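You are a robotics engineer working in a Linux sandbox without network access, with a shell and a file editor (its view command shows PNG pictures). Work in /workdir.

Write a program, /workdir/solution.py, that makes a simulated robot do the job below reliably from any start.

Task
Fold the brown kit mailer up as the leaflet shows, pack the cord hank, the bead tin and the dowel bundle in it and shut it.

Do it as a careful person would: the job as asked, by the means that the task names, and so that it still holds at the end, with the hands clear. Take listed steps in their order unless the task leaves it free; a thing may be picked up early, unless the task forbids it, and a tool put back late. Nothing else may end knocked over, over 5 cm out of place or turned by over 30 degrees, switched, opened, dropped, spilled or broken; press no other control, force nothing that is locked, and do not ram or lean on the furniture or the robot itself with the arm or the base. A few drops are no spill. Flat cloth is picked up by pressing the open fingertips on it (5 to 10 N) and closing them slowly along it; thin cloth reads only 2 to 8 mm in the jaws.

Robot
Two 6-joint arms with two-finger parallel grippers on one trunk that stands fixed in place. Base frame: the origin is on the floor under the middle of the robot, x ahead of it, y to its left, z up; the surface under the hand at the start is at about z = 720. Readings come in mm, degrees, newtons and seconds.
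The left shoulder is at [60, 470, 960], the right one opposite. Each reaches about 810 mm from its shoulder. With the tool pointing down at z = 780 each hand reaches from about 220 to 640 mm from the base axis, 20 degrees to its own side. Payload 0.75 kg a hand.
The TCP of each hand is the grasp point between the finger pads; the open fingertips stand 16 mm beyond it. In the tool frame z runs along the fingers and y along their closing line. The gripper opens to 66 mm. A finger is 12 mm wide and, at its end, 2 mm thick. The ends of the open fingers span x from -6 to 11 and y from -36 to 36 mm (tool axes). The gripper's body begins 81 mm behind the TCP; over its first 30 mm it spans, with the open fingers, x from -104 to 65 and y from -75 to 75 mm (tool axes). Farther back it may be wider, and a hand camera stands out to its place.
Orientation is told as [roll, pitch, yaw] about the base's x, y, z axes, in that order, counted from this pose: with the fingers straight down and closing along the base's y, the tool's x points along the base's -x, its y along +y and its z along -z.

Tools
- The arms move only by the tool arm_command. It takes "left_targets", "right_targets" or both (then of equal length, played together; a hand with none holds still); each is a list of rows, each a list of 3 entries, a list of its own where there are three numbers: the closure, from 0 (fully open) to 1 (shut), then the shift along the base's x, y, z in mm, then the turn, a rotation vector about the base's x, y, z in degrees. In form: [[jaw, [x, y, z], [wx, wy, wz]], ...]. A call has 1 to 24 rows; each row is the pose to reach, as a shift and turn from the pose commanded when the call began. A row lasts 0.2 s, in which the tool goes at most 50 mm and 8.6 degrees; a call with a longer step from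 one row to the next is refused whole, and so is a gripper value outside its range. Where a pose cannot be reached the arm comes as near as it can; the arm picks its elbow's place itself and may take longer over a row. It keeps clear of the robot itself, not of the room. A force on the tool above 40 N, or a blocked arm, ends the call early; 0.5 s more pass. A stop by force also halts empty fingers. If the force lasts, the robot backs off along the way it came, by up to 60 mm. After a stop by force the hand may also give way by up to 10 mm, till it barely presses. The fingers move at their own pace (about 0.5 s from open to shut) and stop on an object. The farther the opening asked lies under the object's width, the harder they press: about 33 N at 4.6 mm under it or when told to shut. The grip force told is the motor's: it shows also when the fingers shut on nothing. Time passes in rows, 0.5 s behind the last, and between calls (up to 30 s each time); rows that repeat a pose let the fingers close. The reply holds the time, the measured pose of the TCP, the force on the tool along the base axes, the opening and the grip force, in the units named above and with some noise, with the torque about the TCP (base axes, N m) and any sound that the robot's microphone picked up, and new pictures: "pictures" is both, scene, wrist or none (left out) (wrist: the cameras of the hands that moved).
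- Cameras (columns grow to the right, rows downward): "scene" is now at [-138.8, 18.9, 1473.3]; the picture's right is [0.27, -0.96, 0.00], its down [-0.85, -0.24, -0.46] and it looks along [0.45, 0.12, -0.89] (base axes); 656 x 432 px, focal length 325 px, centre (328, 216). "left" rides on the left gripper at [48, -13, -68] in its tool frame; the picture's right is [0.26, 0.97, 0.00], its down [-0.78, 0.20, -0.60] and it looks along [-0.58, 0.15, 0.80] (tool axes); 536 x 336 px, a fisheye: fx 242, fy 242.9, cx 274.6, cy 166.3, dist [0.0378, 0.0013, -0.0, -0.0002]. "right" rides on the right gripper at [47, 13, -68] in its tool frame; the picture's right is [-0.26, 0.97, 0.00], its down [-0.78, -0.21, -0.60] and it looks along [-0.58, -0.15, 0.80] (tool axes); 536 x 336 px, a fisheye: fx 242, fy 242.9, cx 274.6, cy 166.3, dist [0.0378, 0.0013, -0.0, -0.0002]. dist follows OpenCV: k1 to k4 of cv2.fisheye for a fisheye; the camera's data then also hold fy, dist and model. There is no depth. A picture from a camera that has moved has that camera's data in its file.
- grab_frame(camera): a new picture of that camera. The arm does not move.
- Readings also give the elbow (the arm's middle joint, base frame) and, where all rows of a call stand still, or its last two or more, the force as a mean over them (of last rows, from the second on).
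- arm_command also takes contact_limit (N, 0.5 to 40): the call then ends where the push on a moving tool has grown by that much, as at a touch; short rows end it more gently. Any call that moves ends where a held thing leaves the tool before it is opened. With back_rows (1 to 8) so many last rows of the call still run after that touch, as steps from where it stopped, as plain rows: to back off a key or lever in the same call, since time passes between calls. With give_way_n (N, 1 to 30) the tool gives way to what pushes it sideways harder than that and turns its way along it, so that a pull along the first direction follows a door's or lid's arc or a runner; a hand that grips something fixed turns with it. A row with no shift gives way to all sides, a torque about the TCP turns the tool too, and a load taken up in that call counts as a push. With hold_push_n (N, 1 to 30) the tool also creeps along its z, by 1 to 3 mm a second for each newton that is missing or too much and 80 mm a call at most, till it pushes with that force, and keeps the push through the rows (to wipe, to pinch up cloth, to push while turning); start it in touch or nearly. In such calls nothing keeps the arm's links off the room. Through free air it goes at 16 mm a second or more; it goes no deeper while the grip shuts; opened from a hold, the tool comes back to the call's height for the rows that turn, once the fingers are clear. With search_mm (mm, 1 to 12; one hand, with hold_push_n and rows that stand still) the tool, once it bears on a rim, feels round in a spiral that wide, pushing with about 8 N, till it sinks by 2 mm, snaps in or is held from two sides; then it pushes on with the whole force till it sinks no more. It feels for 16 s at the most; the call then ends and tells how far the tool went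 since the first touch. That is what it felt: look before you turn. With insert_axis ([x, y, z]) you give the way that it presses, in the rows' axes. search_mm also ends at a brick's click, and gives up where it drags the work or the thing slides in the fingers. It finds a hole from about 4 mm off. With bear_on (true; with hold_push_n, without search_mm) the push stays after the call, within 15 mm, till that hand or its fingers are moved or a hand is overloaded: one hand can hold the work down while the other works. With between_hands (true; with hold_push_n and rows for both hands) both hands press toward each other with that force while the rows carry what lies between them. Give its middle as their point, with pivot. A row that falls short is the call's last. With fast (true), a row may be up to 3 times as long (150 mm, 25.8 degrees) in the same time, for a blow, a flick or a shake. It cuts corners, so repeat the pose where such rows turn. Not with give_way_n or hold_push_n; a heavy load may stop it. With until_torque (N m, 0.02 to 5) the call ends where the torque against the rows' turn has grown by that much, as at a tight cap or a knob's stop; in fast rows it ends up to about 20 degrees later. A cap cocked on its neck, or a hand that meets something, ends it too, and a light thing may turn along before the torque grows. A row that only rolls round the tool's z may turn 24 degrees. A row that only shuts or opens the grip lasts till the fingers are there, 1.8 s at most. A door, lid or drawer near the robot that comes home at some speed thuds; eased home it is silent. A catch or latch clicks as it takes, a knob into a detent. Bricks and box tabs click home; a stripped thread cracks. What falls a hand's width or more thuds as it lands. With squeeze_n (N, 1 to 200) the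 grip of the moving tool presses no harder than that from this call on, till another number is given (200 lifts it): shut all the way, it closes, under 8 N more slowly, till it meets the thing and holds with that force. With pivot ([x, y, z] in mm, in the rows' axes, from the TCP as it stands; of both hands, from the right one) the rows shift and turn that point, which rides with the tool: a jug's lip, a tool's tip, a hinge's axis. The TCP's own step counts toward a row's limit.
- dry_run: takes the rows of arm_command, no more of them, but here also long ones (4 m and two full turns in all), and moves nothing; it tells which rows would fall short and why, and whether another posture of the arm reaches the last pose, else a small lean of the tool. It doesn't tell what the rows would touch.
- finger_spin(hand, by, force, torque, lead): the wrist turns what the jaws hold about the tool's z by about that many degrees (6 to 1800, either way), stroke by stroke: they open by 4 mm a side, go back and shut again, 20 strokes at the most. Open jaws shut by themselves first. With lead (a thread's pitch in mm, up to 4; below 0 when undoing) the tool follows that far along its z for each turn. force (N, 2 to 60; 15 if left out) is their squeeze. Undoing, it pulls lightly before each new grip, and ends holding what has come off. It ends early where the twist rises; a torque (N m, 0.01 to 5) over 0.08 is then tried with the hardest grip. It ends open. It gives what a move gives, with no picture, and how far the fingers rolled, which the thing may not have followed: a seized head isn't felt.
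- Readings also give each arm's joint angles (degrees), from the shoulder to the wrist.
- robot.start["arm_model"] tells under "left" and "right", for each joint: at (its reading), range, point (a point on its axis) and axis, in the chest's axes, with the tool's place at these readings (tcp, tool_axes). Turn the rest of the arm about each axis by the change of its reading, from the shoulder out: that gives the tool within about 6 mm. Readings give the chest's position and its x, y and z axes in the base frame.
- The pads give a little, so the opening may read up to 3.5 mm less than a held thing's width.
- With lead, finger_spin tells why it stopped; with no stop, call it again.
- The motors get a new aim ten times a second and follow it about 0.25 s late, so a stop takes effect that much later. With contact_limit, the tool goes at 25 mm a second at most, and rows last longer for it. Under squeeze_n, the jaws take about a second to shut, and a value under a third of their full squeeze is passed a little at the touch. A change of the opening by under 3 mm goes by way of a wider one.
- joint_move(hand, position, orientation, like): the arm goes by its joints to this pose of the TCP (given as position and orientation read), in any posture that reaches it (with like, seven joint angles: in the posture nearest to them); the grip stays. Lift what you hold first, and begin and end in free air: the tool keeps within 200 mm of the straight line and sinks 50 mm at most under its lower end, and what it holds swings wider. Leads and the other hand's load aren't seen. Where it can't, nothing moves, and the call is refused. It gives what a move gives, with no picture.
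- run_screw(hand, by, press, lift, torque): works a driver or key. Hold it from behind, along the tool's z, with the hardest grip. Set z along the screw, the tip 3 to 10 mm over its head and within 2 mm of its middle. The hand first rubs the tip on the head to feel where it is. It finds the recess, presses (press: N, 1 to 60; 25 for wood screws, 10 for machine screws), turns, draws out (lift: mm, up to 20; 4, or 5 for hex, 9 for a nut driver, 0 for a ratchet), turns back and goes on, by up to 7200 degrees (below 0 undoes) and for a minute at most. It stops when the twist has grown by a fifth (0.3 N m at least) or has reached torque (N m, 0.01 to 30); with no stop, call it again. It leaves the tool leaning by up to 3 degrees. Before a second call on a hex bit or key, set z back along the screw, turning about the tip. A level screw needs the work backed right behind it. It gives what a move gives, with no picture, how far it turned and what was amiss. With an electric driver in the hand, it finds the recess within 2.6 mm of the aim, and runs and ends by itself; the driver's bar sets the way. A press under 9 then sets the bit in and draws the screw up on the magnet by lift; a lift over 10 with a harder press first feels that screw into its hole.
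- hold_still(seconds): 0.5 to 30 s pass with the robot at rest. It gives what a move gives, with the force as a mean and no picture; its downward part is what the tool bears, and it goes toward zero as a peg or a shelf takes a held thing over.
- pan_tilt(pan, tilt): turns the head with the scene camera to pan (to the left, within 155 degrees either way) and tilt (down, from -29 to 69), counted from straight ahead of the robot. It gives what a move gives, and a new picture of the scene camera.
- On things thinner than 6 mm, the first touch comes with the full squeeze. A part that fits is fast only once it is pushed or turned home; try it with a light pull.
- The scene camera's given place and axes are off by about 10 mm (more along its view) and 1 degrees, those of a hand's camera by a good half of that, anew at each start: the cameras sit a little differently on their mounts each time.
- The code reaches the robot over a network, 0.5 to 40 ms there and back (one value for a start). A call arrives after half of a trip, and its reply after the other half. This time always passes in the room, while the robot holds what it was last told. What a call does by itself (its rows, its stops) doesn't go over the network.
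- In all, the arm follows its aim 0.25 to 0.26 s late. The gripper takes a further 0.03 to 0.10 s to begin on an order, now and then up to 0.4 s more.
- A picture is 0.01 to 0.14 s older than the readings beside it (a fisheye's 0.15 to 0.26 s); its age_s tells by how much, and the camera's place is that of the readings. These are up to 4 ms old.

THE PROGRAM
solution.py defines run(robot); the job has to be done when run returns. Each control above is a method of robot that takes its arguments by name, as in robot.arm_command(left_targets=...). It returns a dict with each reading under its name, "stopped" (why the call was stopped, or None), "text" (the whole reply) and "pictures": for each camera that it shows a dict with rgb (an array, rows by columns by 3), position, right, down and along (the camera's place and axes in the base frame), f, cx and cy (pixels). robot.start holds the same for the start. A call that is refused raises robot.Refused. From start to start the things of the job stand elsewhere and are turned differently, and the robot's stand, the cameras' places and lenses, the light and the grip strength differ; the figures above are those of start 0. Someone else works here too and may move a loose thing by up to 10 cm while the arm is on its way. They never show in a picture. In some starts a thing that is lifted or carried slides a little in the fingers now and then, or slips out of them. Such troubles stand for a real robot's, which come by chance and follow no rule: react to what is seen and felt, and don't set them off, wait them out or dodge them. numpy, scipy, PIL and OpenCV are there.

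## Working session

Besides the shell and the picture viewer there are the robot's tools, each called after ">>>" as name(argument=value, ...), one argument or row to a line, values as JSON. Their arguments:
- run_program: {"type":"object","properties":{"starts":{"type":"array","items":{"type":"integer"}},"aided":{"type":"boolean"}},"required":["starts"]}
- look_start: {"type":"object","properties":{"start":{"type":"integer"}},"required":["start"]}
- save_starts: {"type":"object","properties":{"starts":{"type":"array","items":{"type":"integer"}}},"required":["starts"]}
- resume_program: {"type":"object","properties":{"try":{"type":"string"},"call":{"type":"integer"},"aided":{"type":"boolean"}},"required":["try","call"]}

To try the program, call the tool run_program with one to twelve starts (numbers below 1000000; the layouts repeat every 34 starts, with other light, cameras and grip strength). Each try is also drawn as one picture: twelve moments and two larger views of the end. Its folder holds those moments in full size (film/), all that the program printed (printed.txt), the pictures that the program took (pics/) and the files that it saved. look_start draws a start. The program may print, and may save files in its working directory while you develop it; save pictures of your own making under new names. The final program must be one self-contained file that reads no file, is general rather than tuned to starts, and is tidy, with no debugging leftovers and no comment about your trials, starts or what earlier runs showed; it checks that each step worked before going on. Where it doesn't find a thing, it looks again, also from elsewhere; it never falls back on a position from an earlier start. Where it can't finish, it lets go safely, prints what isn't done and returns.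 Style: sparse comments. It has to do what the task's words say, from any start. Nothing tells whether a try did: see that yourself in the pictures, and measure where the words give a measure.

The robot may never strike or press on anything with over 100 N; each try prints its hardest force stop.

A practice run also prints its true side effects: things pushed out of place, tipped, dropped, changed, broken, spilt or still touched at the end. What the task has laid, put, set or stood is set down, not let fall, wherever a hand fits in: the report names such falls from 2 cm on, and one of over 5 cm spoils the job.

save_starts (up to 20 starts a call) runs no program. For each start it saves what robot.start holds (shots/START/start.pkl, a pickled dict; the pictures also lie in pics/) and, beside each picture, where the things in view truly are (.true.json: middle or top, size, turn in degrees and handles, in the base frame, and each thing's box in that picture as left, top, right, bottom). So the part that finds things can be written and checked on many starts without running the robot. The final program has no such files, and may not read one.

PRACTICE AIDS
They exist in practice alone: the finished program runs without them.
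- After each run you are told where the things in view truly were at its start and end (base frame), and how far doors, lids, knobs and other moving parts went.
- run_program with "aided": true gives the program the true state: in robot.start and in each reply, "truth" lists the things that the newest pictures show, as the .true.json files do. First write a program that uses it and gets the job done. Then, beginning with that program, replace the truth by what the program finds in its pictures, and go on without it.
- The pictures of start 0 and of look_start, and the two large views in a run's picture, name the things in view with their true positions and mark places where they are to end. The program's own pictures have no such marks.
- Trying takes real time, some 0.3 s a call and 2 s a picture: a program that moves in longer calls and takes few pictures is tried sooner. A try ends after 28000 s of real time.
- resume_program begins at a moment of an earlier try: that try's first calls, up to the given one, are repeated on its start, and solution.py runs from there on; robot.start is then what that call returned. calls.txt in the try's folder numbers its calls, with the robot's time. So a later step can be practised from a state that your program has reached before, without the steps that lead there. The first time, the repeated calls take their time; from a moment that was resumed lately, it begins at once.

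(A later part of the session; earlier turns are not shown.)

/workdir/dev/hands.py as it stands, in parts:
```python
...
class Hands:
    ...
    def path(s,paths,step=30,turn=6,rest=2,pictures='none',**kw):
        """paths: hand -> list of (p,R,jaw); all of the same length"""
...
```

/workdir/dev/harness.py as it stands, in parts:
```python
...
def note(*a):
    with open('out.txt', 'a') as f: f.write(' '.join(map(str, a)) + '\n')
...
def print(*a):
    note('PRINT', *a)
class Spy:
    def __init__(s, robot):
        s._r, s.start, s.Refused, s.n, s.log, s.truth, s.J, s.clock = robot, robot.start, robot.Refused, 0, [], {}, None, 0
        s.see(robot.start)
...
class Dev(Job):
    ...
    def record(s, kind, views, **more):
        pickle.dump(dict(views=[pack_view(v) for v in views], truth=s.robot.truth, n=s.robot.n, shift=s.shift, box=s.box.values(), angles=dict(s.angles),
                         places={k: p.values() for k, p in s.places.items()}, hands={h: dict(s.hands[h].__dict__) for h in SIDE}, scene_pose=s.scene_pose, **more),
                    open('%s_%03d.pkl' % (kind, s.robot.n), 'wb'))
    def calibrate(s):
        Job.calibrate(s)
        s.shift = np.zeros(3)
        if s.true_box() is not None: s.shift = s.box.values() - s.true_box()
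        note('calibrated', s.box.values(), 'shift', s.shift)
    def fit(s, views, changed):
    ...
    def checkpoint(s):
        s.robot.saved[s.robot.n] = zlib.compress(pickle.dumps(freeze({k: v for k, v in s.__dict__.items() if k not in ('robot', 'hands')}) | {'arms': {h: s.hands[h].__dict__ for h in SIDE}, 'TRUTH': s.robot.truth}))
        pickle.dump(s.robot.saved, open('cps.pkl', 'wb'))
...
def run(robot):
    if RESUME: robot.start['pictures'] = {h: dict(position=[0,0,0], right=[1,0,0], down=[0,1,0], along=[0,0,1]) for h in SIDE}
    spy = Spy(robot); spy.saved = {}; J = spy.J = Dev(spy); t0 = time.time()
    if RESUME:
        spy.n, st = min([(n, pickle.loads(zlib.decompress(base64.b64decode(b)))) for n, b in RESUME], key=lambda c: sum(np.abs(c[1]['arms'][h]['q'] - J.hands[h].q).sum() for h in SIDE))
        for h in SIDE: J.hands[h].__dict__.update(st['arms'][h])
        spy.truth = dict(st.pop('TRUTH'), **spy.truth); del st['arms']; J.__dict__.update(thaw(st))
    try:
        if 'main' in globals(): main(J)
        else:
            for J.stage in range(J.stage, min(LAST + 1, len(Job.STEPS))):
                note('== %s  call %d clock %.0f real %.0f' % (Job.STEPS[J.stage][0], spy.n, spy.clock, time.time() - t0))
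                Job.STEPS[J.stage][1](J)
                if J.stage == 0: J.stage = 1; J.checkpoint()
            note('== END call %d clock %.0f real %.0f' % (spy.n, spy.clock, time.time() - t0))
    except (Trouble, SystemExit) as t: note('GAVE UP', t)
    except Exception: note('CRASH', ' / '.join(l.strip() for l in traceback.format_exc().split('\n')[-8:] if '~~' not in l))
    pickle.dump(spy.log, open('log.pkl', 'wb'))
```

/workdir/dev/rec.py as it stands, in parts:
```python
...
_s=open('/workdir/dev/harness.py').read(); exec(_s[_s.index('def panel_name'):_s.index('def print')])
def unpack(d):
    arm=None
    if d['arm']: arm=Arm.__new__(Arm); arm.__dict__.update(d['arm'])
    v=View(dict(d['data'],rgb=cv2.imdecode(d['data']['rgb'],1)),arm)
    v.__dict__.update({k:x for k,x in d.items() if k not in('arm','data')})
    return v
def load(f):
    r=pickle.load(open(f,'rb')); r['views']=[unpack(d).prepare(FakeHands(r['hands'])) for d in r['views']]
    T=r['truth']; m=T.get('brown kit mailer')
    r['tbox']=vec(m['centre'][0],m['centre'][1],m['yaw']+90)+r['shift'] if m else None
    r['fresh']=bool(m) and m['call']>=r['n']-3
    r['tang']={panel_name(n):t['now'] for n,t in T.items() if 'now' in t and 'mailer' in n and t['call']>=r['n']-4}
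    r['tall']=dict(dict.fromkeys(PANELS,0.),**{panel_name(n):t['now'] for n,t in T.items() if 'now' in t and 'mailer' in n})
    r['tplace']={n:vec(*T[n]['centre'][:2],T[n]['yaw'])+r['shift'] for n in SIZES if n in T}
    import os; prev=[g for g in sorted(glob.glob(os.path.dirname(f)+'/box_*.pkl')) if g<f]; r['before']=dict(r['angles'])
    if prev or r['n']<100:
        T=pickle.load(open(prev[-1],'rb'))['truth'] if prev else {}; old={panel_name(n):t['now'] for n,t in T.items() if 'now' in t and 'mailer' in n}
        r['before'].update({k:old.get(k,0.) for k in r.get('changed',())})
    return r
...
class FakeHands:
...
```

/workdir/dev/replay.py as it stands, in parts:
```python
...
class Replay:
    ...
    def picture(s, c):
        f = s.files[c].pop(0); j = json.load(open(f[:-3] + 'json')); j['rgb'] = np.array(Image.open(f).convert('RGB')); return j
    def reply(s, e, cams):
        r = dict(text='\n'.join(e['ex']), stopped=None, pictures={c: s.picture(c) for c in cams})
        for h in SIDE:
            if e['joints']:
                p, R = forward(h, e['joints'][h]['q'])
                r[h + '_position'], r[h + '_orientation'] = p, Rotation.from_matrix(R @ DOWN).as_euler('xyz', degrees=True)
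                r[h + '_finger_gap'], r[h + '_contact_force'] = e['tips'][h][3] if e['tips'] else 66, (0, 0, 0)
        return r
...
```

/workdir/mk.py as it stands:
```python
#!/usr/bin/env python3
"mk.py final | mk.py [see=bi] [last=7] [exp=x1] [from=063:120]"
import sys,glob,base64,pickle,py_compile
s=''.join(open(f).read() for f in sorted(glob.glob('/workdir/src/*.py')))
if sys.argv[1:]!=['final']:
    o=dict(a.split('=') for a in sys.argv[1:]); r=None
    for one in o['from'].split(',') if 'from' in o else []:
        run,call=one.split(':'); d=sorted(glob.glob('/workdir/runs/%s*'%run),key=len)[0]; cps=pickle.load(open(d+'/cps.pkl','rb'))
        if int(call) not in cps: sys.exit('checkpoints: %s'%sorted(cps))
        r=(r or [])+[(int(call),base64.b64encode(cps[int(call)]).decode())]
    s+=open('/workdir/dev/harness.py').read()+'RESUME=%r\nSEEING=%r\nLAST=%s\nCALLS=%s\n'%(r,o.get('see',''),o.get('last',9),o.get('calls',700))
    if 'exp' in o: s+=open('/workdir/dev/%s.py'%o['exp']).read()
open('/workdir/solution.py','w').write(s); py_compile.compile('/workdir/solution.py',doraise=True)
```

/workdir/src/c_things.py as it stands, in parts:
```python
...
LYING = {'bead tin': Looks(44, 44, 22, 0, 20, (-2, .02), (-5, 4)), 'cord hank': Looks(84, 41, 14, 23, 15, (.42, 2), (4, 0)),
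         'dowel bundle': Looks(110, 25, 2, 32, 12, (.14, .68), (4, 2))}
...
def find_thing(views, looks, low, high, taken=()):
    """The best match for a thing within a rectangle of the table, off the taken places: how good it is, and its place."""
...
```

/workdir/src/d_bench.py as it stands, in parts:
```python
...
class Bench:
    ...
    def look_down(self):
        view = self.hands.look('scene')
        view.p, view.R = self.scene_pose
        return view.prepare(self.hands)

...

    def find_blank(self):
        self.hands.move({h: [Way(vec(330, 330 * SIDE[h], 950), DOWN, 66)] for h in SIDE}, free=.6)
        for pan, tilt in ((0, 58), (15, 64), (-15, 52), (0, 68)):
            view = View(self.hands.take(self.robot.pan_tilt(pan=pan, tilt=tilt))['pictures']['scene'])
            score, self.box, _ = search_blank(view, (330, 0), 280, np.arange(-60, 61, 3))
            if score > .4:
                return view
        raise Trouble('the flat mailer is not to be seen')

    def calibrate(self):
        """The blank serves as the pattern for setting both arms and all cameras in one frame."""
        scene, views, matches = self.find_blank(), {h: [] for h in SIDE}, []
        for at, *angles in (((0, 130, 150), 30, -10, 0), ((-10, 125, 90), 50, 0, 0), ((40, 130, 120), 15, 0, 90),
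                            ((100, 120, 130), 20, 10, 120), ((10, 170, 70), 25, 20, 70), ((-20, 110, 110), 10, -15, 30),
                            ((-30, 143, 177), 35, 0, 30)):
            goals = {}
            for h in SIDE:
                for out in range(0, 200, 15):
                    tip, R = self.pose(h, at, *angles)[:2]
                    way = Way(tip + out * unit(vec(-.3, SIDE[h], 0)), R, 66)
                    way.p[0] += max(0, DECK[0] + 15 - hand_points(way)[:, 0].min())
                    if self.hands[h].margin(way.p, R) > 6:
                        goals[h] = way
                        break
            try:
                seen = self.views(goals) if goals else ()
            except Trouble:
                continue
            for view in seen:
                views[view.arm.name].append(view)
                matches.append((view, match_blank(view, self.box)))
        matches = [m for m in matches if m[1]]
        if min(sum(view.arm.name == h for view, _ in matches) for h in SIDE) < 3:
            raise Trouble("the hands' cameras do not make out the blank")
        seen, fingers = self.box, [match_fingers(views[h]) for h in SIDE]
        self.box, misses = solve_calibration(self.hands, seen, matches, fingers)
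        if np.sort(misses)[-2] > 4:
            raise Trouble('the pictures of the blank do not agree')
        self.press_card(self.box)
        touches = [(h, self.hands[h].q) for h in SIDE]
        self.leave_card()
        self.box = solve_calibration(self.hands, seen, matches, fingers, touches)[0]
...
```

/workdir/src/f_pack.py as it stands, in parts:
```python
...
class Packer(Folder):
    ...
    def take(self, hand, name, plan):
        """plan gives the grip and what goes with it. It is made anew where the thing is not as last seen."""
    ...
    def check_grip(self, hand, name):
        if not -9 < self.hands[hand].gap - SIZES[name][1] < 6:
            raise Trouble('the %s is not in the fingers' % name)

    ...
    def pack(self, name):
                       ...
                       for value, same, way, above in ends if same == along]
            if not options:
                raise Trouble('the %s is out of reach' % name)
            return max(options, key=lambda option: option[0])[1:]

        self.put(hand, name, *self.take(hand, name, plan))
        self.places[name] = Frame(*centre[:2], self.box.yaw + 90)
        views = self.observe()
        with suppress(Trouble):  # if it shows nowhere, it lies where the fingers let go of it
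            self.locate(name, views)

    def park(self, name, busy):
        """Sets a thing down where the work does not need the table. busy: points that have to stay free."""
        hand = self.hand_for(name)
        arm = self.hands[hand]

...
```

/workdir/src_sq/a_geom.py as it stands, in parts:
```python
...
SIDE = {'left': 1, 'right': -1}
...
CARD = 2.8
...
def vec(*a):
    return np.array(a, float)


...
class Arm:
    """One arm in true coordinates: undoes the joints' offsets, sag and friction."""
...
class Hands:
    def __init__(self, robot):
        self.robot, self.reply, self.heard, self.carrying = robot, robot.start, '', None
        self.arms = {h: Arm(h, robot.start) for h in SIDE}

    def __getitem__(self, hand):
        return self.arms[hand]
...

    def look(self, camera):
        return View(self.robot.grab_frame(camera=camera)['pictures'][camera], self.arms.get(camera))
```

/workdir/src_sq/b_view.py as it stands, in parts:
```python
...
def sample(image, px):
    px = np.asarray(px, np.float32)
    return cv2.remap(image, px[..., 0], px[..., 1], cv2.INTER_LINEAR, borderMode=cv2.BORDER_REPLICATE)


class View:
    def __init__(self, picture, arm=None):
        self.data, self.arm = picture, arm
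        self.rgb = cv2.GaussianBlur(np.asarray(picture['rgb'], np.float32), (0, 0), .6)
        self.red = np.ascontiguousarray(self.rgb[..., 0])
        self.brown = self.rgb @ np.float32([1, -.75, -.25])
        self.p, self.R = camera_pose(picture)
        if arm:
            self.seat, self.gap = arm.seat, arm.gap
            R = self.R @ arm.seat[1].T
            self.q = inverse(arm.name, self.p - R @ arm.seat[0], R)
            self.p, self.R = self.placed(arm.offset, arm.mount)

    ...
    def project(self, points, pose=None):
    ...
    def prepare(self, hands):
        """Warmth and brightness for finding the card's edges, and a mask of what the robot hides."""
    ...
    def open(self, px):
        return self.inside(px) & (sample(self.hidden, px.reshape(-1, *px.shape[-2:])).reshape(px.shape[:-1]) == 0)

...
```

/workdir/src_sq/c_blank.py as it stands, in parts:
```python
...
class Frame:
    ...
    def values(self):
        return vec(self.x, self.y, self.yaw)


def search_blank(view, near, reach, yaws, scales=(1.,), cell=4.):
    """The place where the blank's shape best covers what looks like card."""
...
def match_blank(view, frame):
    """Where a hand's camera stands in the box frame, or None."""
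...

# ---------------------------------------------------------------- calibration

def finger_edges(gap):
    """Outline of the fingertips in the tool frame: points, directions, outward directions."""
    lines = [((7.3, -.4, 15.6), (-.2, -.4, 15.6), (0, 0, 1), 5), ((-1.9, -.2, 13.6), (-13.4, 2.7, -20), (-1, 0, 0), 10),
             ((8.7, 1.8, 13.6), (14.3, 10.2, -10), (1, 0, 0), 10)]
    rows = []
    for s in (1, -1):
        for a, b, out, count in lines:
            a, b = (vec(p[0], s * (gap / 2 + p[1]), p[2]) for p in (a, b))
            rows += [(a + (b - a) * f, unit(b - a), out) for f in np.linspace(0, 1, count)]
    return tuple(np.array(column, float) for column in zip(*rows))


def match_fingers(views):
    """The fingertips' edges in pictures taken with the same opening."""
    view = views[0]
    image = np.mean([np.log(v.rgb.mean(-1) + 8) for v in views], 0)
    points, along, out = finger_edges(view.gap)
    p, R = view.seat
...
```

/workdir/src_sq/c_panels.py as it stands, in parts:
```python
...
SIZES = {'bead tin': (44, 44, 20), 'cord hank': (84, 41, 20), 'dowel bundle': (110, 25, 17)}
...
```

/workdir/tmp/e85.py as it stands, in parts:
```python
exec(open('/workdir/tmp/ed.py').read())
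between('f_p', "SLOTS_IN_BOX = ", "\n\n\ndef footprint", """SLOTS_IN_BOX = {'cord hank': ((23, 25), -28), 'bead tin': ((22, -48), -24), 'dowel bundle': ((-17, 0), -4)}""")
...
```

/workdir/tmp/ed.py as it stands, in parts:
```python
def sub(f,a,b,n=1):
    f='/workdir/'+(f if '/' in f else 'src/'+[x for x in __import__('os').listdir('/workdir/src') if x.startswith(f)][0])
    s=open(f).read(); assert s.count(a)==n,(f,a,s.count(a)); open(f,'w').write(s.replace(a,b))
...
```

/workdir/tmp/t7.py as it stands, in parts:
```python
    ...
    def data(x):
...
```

```bash
cd /workdir; cat > tmp/cast3.py <<'E'
import os; os.environ['OMP_NUM_THREADS']=os.environ['OPENBLAS_NUM_THREADS']='1'
exec(open('/workdir/dev/rec.py').read()); cv2.setNumThreads(1)
from multiprocessing import Pool
C2=pickle.load(open('/workdir/tmp/cast2.pkl','rb'))
seen={}
for d in sorted(glob.glob('/workdir/runs/*_start*')):
    fs=sorted(glob.glob(d+'/survey_0[0-3]*.pkl'))
    if fs and int(d.split('/')[-1][:3])>=60 and os.path.exists(d+'/pics'): seen[d.split('start')[1]]=fs[0]
g=np.array([(x,y,CARD) for x in range(-80,200,8) for y in range(-70,71,8)],float)
REF=vec(.13,0,-.25)
def cast_of(C):
    C=np.vstack(C); C=C[C.max(1)<np.log(246)]
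    return np.median(C-C[:,1:2],0)-REF if len(C)>50 else np.zeros(3)
def rebal(v,gain,mode,hands):
    rgb=cv2.GaussianBlur(np.asarray(v.data['rgb'],np.float32),(0,0),.6)
    if mode=='clip': rgb=np.minimum(rgb*np.float32(gain/gain.min()),255)
    elif mode=='full': rgb=rgb*np.float32(gain)
    elif mode=='soft': rgb=rgb*(1+np.float32(gain-1)*np.clip((255-rgb.min(-1,keepdims=True))/40,0,1))
    v.rgb=rgb; p,R=v.p,v.R; v.prepare(hands)
MODES=('none','full','clip','soft')
def one(s):
    f=seen[s]; d=os.path.dirname(f)
    r=load(f); box=Frame(*r['box']); casts={h:cast_of(C2[s][h]) for h in SIDE}
    v=[v for v in r['views'] if not v.arm][0]; px=v.project(box(g)); casts['scene']=cast_of([np.log(sample(v.rgb,px[v.open(px)][None])[0]+6)])
    out=[]
    for f in [f]+sorted(glob.glob(d+'/thing_*.pkl'))[:8]:
        r=load(f)
        names=[r['name']] if 'name' in r else list(SIZES)
        for n in names:
            if n not in r['tplace'] or r['truth'][n]['call']<r['n']-3 or (r['truth'][n].get('tilt') or 0)>20: continue
            P=r['tplace'][n]; row=[]
            views=r['views'][:6] if 'name' not in r else r['views']
            for mode in MODES:
                for v in views: rebal(v,np.exp(-casts[v.arm.name if v.arm else 'scene']),mode,FakeHands(r['hands']))
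                sc,pl=find_thing(views,LYING[n],P[:2]-9,P[:2]+9); row.append((sc,np.hypot(pl.x-P[0],pl.y-P[1])))
            out.append((s,f[-14:-4],n,len(views),np.array(row)))
    return out
if __name__=='__main__':
    with Pool(2) as p: R=sum(p.map(one,list(seen),2),[])
    pickle.dump(R,open('/workdir/tmp/cast3.pkl','wb'))
    for n in SIZES:
        for kind,sel in (('survey',lambda x:x[1].startswith('survey')),('hover',lambda x:x[3]==1),('observe',lambda x:'thing' in x[1] and x[3]==3)):
            A=np.array([x[4] for x in R if x[2]==n and sel(x)])
            print(n[:5],kind.ljust(8),len(A),' | '.join('%s %s e%.1f'%(m,' '.join('%.2f'%q for q in np.percentile(A[:,i,0],[0,3,10,50])),np.percentile(A[:,i,1],90)) for i,m in enumerate(MODES)))
    for x in R:
        if x[0]=='3090': print(x[:4],x[4][:,0].round(2).tolist())
E
time python3 tmp/cast3.py
```

```text
bead  survey   90 none 0.18 0.56 0.84 0.95 e6.2 | full 0.23 0.50 0.83 0.95 e6.4 | clip 0.19 0.49 0.80 0.94 e6.6 | soft 0.19 0.50 0.84 0.94 e6.2
bead  hover    119 none 0.82 0.96 0.96 0.97 e7.6 | full 0.81 0.95 0.96 0.97 e7.6 | clip 0.81 0.95 0.96 0.97 e7.6 | soft 0.82 0.95 0.96 0.97 e7.6
bead  observe  68 none 0.04 0.72 0.73 0.81 e4.7 | full 0.04 0.73 0.75 0.81 e4.8 | clip 0.04 0.73 0.75 0.82 e4.8 | soft 0.04 0.73 0.75 0.81 e4.8
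cord  survey   90 none 0.41 0.73 0.81 0.90 e9.3 | full 0.41 0.71 0.81 0.90 e9.4 | clip 0.41 0.72 0.81 0.90 e9.4 | soft 0.41 0.72 0.81 0.90 e9.2
cord  hover    153 none 0.90 0.92 0.94 0.96 e7.6 | full 0.90 0.92 0.94 0.96 e7.6 | clip 0.90 0.93 0.94 0.96 e7.6 | soft 0.90 0.93 0.94 0.96 e7.6
cord  observe  85 none 0.67 0.75 0.77 0.83 e6.6 | full 0.68 0.75 0.77 0.82 e6.6 | clip 0.66 0.75 0.77 0.82 e6.5 | soft 0.68 0.75 0.77 0.82 e6.5
dowel survey   90 none 0.48 0.57 0.69 0.84 e6.2 | full 0.49 0.59 0.72 0.85 e6.6 | clip 0.49 0.59 0.72 0.85 e6.5 | soft 0.49 0.59 0.72 0.85 e6.6
dowel hover    149 none 0.47 0.87 0.90 0.93 e6.2 | full 0.71 0.88 0.90 0.92 e6.2 | clip 0.57 0.89 0.90 0.93 e6.1 | soft 0.73 0.89 0.90 0.93 e6.2
dowel observe  53 none 0.51 0.55 0.59 0.65 e6.3 | full 0.52 0.56 0.59 0.65 e5.7 | clip 0.51 0.55 0.59 0.66 e6.0 | soft 0.52 0.56 0.59 0.65 e5.9
('3090', 'survey_028', 'bead tin', 6) [0.95, 0.95, 0.94, 0.94]
('3090', 'survey_028', 'cord hank', 6) [0.89, 0.89, 0.9, 0.89]
('3090', 'survey_028', 'dowel bundle', 6) [0.61, 0.83, 0.85, 0.83]
('3090', '/thing_029', 'dowel bundle', 1) [0.47, 0.89, 0.91, 0.89]
('3090', '/thing_045', 'dowel bundle', 3) [0.71, 0.71, 0.71, 0.71]
('3090', '/thing_055', 'dowel bundle', 1) [0.48, 0.9, 0.91, 0.9]
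('3090', '/thing_071', 'dowel bundle', 3) [0.71, 0.71, 0.71, 0.71]
('3090', '/thing_073', 'dowel bundle', 1) [0.48, 0.9, 0.9, 0.9]
('3090', '/thing_089', 'dowel bundle', 3) [0.71, 0.71, 0.71, 0.71]
('3090', '/thing_091', 'dowel bundle', 1) [0.5, 0.89, 0.91, 0.9]
('3090', '/thing_107', 'dowel bundle', 3) [0.7, 0.71, 0.71, 0.71]
real	3m24.767s
user	6m36.712s
sys	0m1.243s
```

```bash
cd /workdir; cat src/c_panels.py | sed -n 1,79p; cat tmp/ed.py; grep -n "View(" src/*.py dev/harness.py
```

```text
# ---------------------------------------------------------------- the hinged panels

def mirrored(half):
    return half + [(x, -y) for x, y in half[::-1]]


def panel_table():
    """name -> parent, a point of the crease, its axis and the outline, all as on the flat blank."""
    table = {
        'base': (None, (0, 0), (1, 0), mirrored([(-54, 93), (54, 93)])),
        'front': ('base', (-54, 0), (0, 1), mirrored([(-54, 90), (-111, 90)])),
        'back': ('base', (54, 0), (0, -1), mirrored([(54, 90), (112, 90)])),
        'lid': ('back', (112, 0), (0, -1), mirrored([(112, 82), (216.7, 82)])),
        'tuck': ('lid', (216.7, 0), (0, -1), mirrored([(216.7, 79), (250, 79), (259, 76), (266, 69), (269, 58)]))}
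    for hand, s in SIDE.items():
        for name, parent, y, outline in (
                ('front ear', 'front', 90, [(-57, 90), (-61, 139), (-93, 139), (-108, 114), (-109, 90)]),
                ('back ear', 'back', 90, [(57, 90), (61, 139), (93, 139), (108, 114), (109, 90)]),
                ('outer', 'base', 93.2, [(-55, 93.2), (-55, 151.2), (55, 151.2), (55, 93.2)]),
                ('top', hand + ' outer', 151.2, [(-51, 151.2), (-51, 158.1), (51, 158.1), (51, 151.2)]),
                ('inner', hand + ' top', 158.1, [(-51, 158.1), (-48, 214), (48, 214), (51, 158.1)]),
                ('wing', 'lid', 82, [(114, 82), (116, 94), (122, 105), (135, 116), (159, 132), (192, 132), (211, 82)])):
            table[hand + ' ' + name] = (parent, (0, s * y), (s, 0), [(x, s * y) for x, y in outline])
    return {name: (parent, vec(*at, CARD / 2), vec(*axis, 0), np.c_[outline, np.full(len(outline), CARD / 2)])
            for name, (parent, at, axis, outline) in table.items()}


PANELS = panel_table()


def folded(angles):
    """name -> shift and turn that take a panel from the flat blank to its place."""
    places = {None: (np.zeros(3), np.eye(3))}
    for name, (parent, at, axis, _) in PANELS.items():
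        p, R = places[parent]
        bend = turn(axis * angles.get(name, 0.))
        places[name] = p + R @ (at - bend @ at), R @ bend
    del places[None]
    return places


# ---------------------------------------------------------------- room for the hands

def block(low, high, spacing=9.):
    """Points that fill the space between two sections (z, x from, x to, y from, y to)."""
    points = []
    for z, x0, x1, y0, y1 in np.linspace(low, high, int(abs(high[0] - low[0]) / spacing) + 2):
        xs, ys = (np.linspace(a, b, int(abs(b - a) / spacing) + 2) for a, b in ((x0, x1), (y0, y1)))
        points += [(x, y, z) for x in xs for y in ys]
    return np.array(points)


SIZES = {'bead tin': (44, 44, 20), 'cord hank': (84, 41, 20), 'dowel bundle': (110, 25, 17)}
FINGER = [(15.6, -1.2, 8.3, -.4, 1.1), (-30, -17, 19, 3.6, 17.3), (-55, -24, 31, 4, 26), (-81, -24, 25, 4, 28)]
FINGER_POINTS = np.vstack([block(a, b) for a, b in zip(FINGER, FINGER[1:])])
BODY_POINTS = np.vstack([block((-81, -30, 22, -75, 75), (-111, -30, 22, -75, 75), 12),
                         block((-95, -104, 0, -26, 26), (-142, -104, 0, -26, 26), 12),
                         block((-64, 40, 66, -30, 30), (-95, 20, 66, -30, 30), 12),
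                         block((-111, -36, 36, -36, 36), (-235, -36, 36, -36, 36), 20)])


def hand_points(way, load=None):
    """load: the size of a thing between the fingers."""
    finger = FINGER_POINTS + (0, (load[1] if load else way.jaw) / 2, 0)
    points = [finger, finger * (1, -1, 1), BODY_POINTS]
    if load:
        section = -load[0] / 2, load[0] / 2, -load[1] / 2, load[1] / 2
        points.append(TIP + block((-16, *section), (5, *section)))
    return way.p + (np.vstack(points) - TIP) @ way.R.T


def card_points(box, angles):
    points = []
    for name, (p, R) in folded(angles).items():
        (x0, y0, z), (x1, y1, _) = PANELS[name][3].min(0), PANELS[name][3].max(0)
        points.append(p + np.unique(block((z, x0, x1, y0, y1), (z, x0, x1, y0, y1), 7), axis=0) @ R.T)
    return box(np.vstack(points))
def sub(f,a,b,n=1):
    f='/workdir/'+(f if '/' in f else 'src/'+[x for x in __import__('os').listdir('/workdir/src') if x.startswith(f)][0])
    s=open(f).read(); assert s.count(a)==n,(f,a,s.count(a)); open(f,'w').write(s.replace(a,b))
def between(f,a,b,new):
    f='/workdir/'+(f if '/' in f else 'src/'+[x for x in __import__('os').listdir('/workdir/src') if x.startswith(f)][0])
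    s=open(f).read(); i=s.index(a); j=s.index(b,i) if b else len(s); open(f,'w').write(s[:i]+new+s[j:])
src/a_geom.py:276:        return View(self.robot.grab_frame(camera=camera)['pictures'][camera], self.arms.get(camera))
src/d_bench.py:158:        return [View(self.hands.reply['pictures'][h], self.hands[h]).prepare(self.hands) for h in goals]
src/d_bench.py:180:            view = View(self.hands.take(self.robot.pan_tilt(pan=pan, tilt=tilt))['pictures']['scene'])
```

```bash
cd /workdir; cp -r src src_pre_wb; python3 - <<'E'
exec(open('/workdir/tmp/ed.py').read())
sub('a_g',"""        self.arms = {h: Arm(h, robot.start) for h in SIDE}
""","""        self.arms = {h: Arm(h, robot.start) for h in SIDE}
        self.gains = dict.fromkeys(('scene', *SIDE), 1.)
""")
sub('a_g',"""    def look(self, camera):
        return View(self.robot.grab_frame(camera=camera)['pictures'][camera], self.arms.get(camera))
""","""    def view(self, camera, picture):
        return View(picture, self.arms.get(camera), self.gains[camera]).prepare(self)
""")
sub('b_v',"""    def __init__(self, picture, arm=None):
        self.data, self.arm = picture, arm
        self.rgb = cv2.GaussianBlur(np.asarray(picture['rgb'], np.float32), (0, 0), .6)
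""","""    def __init__(self, picture, arm=None, gains=1.):
        self.data, self.arm = picture, arm
        self.rgb = cv2.GaussianBlur(np.asarray(picture['rgb'], np.float32), (0, 0), .6) * np.float32(gains)
""")
sub('c_b',"""# ---------------------------------------------------------------- calibration

""","""# ---------------------------------------------------------------- calibration

CARD_TINT = vec(.13, 0, -.25)  # logarithm of red, green and blue against green


def white_balance(views, frame):
    \"\"\"Gains for a camera's channels that give the flat blank the usual colour of card.\"\"\"
    points, colours = frame([(x, y, CARD) for x in range(-80, 200, 8) for y in range(-70, 71, 8)]), [np.zeros((0, 3))]
    for view in views:
        px = view.project(points)
        colours.append(sample(np.float32(view.data['rgb']), px[None])[0][view.open(px)])
    colours = np.vstack(colours)
    levels = np.log(colours[colours.max(1) < 240] + 6)
    if len(levels) < 50:
        return 1.
    return np.exp(np.clip(CARD_TINT - np.median(levels - levels[:, 1:2], 0), -.3, .3))


""")
sub('d_b',"""        view = self.hands.look('scene')
        view.p, view.R = self.scene_pose
""","""        view = View(self.robot.grab_frame(camera='scene')['pictures']['scene'], gains=self.hands.gains['scene'])
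        view.p, view.R = self.scene_pose
""")
sub('d_b',"[View(self.hands.reply['pictures'][h], self.hands[h]).prepare(self.hands) for h in goals]","[self.hands.view(h, self.hands.reply['pictures'][h]) for h in goals]")
sub('d_b',"""            view = View(self.hands.take(self.robot.pan_tilt(pan=pan, tilt=tilt))['pictures']['scene'])
            score, self.box, _ = search_blank(view, (330, 0), 280, np.arange(-60, 61, 3))
            if score > .4:
                return view
""","""            picture = self.hands.take(self.robot.pan_tilt(pan=pan, tilt=tilt))['pictures']['scene']
            for gains in (1., (1.15, 1, .92), (.87, 1, 1.08)):
                score, self.box, _ = search_blank(View(picture, gains=gains), (330, 0), 280, np.arange(-60, 61, 3))
                if score > .4:
                    return self.balanced('scene', [self.hands.view('scene', picture)])[0]
""")
sub('d_b',"""    def find_blank(self):
""","""    def balanced(self, camera, views):
        self.hands.gains[camera] = white_balance(views, self.box)
        return [self.hands.view(camera, view.data) for view in views]

    def find_blank(self):
""")
sub('d_b',"""        scene, views, matches = self.find_blank(), {h: [] for h in SIDE}, []
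""","""        scene, views = self.find_blank(), {h: [] for h in SIDE}
""")
sub('d_b',"""            try:
                seen = self.views(goals) if goals else ()
            except Trouble:
                continue
            for view in seen:
                views[view.arm.name].append(view)
                matches.append((view, match_blank(view, self.box)))
        matches = [m for m in matches if m[1]]
""","""            with suppress(Trouble):
                for view in self.views(goals) if goals else ():
                    views[view.arm.name].append(view)
        views = {h: self.balanced(h, views[h]) for h in SIDE}
        matches = [(view, match_blank(view, self.box)) for h in SIDE for view in views[h]]
        matches = [m for m in matches if m[1]]
""")
sub('f_p',"""        if not -9 < self.hands[hand].gap - SIZES[name][1] < 6:
""","""        _, width, height = SIZES[name]
        if not (height - 6 if name == 'dowel bundle' else width - 9) < self.hands[hand].gap < width + 6:
""")
E
grep -n "hands.look\|\.look(" src/*.py dev/harness.py dev/x21.py; sed -n '/def balanced/,$p' src/d_bench.py; cat dev/x21.py
```

```text
    def balanced(self, camera, views):
        self.hands.gains[camera] = white_balance(views, self.box)
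        return [self.hands.view(camera, view.data) for view in views]

    def find_blank(self):
        self.hands.move({h: [Way(vec(330, 330 * SIDE[h], 950), DOWN, 66)] for h in SIDE}, free=.6)
        for pan, tilt in ((0, 58), (15, 64), (-15, 52), (0, 68)):
            picture = self.hands.take(self.robot.pan_tilt(pan=pan, tilt=tilt))['pictures']['scene']
            for gains in (1., (1.15, 1, .92), (.87, 1, 1.08)):
                score, self.box, _ = search_blank(View(picture, gains=gains), (330, 0), 280, np.arange(-60, 61, 3))
                if score > .4:
                    return self.balanced('scene', [self.hands.view('scene', picture)])[0]
        raise Trouble('the flat mailer is not to be seen')

    def calibrate(self):
        """The blank serves as the pattern for setting both arms and all cameras in one frame."""
        scene, views = self.find_blank(), {h: [] for h in SIDE}
        for at, *angles in (((0, 130, 150), 30, -10, 0), ((-10, 125, 90), 50, 0, 0), ((40, 130, 120), 15, 0, 90),
                            ((100, 120, 130), 20, 10, 120), ((10, 170, 70), 25, 20, 70), ((-20, 110, 110), 10, -15, 30),
                            ((-30, 143, 177), 35, 0, 30)):
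            goals = {}
            for h in SIDE:
                for out in range(0, 200, 15):
                    tip, R = self.pose(h, at, *angles)[:2]
                    way = Way(tip + out * unit(vec(-.3, SIDE[h], 0)), R, 66)
                    way.p[0] += max(0, DECK[0] + 15 - hand_points(way)[:, 0].min())
                    if self.hands[h].margin(way.p, R) > 6:
                        goals[h] = way
                        break
            with suppress(Trouble):
                for view in self.views(goals) if goals else ():
                    views[view.arm.name].append(view)
        views = {h: self.balanced(h, views[h]) for h in SIDE}
        matches = [(view, match_blank(view, self.box)) for h in SIDE for view in views[h]]
        matches = [m for m in matches if m[1]]
        if min(sum(view.arm.name == h for view, _ in matches) for h in SIDE) < 3:
            raise Trouble("the hands' cameras do not make out the blank")
        seen, fingers = self.box, [match_fingers(views[h]) for h in SIDE]
        self.box, misses = solve_calibration(self.hands, seen, matches, fingers)
        if np.sort(misses)[-2] > 4:
            raise Trouble('the pictures of the blank do not agree')
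        self.press_card(self.box)
        touches = [(h, self.hands[h].q) for h in SIDE]
        self.leave_card()
        self.box = solve_calibration(self.hands, seen, matches, fingers, touches)[0]
        back = self.box.R @ seen.R.T
        self.scene_pose = fit_camera(scene, self.box, (self.box.origin + back @ (scene.p - seen.origin), back @ scene.R), (5, 3, 3))[0]
        self.far = max(580, self.box(np.c_[OUTLINE, OUTLINE[:, 0] * 0])[:, 0].max())
# practice only: lets go of the hank and the tin over the table, twice each, with the hand tilted
_put = Job.put
def put(s, hand, name, way, above):
    n = s.dropped.count(name)
    if s.stage == 5 and above[2] > 60 and n < (1 if name == 'dowel bundle' else 2) and s.looks[name] == LYING[name] and name + '!' not in s.dropped:
        s.dropped = s.dropped + (name,)
        rng = np.random.default_rng(int(abs(s.box.x * 1e4)) + len(s.dropped))
        path = s.route(hand, shifted(way, above), [])
        ks = [k for k, w in enumerate(path) if abs(s.box.local(w.p)[1]) > 165] or [0]
        k = ks[int(len(ks) * rng.uniform(.5, .999))] + 1
        s.hands.move({hand: path[:k]}, step=48, swing=8.4)
        here = s.hands[hand].here(); note('LET GO', name, s.box.local(here.p))
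        s.hands.go(hand, here._replace(jaw=s.hands[hand].gap + 10), rest=2)
        s.hands.go(hand, here._replace(jaw=0), rest=6)
        raise Trouble('let go')
    _put(s, hand, name, way, above)
_topple = Job.topple
def topple(s, hand, name):
    s.dropped = s.dropped + (name + '!',); note('TOPPLE'); _topple(s, hand, name)
Dev.put, Dev.topple, Dev.dropped = put, topple, ()
```

```bash
cd /workdir; python3 - <<'E'
exec(open('/workdir/tmp/ed.py').read())
sub('dev/harness.py',"scene_pose=s.scene_pose, **more)","scene_pose=s.scene_pose, gains=s.hands.gains, **more)")
sub('dev/harness.py',"note('calibrated', s.box.values(), 'shift', s.shift)","note('calibrated', s.box.values(), 'shift', s.shift, {k: np.round(g, 2).tolist() for k, g in s.hands.gains.items()})")
sub('dev/harness.py',"'TRUTH': s.robot.truth}","'TRUTH': s.robot.truth, 'GAINS': s.hands.gains}")
sub('dev/harness.py',"        spy.truth = dict(st.pop('TRUTH')","        J.hands.gains.update(st.pop('GAINS', {}))\n        spy.truth = dict(st.pop('TRUTH')")
sub('dev/rec.py',"def unpack(d):","def unpack(d,gains={}):")
sub('dev/rec.py',"rgb=cv2.imdecode(d['data']['rgb'],1)),arm)","rgb=cv2.imdecode(d['data']['rgb'],1)),arm,gains.get(arm.name if arm else 'scene',1.))")
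sub('dev/rec.py',"[unpack(d).prepare","[unpack(d,r.get('gains',{})).prepare")
E
cat > dev/x22.py <<'E'
# practice only: adds a strong colour cast to every camera's pictures
CASTS = [(.83, 1, 1.12), (1.2, 1, .89), (.88, 1, .88), (1.12, 1, 1.12)]
_see = Spy.see
def see(s, r):
    if 'k0' not in s.__dict__: s.k0 = int(abs(r['left_position'][0]) * 10) % 4; note('casts', s.k0)
    for i, cam in enumerate(('scene', 'left', 'right')):
        p = (r.get('pictures') or {}).get(cam)
        if p and 'rgb' in p: p['rgb'] = np.uint8(np.clip(np.asarray(p['rgb']) * np.array(CASTS[(s.k0 + i) % 4]), 0, 255))
    _see(s, r)
Spy.see = see
E
./mk.py last=1 exp=x22
```

```text
(no output)
```

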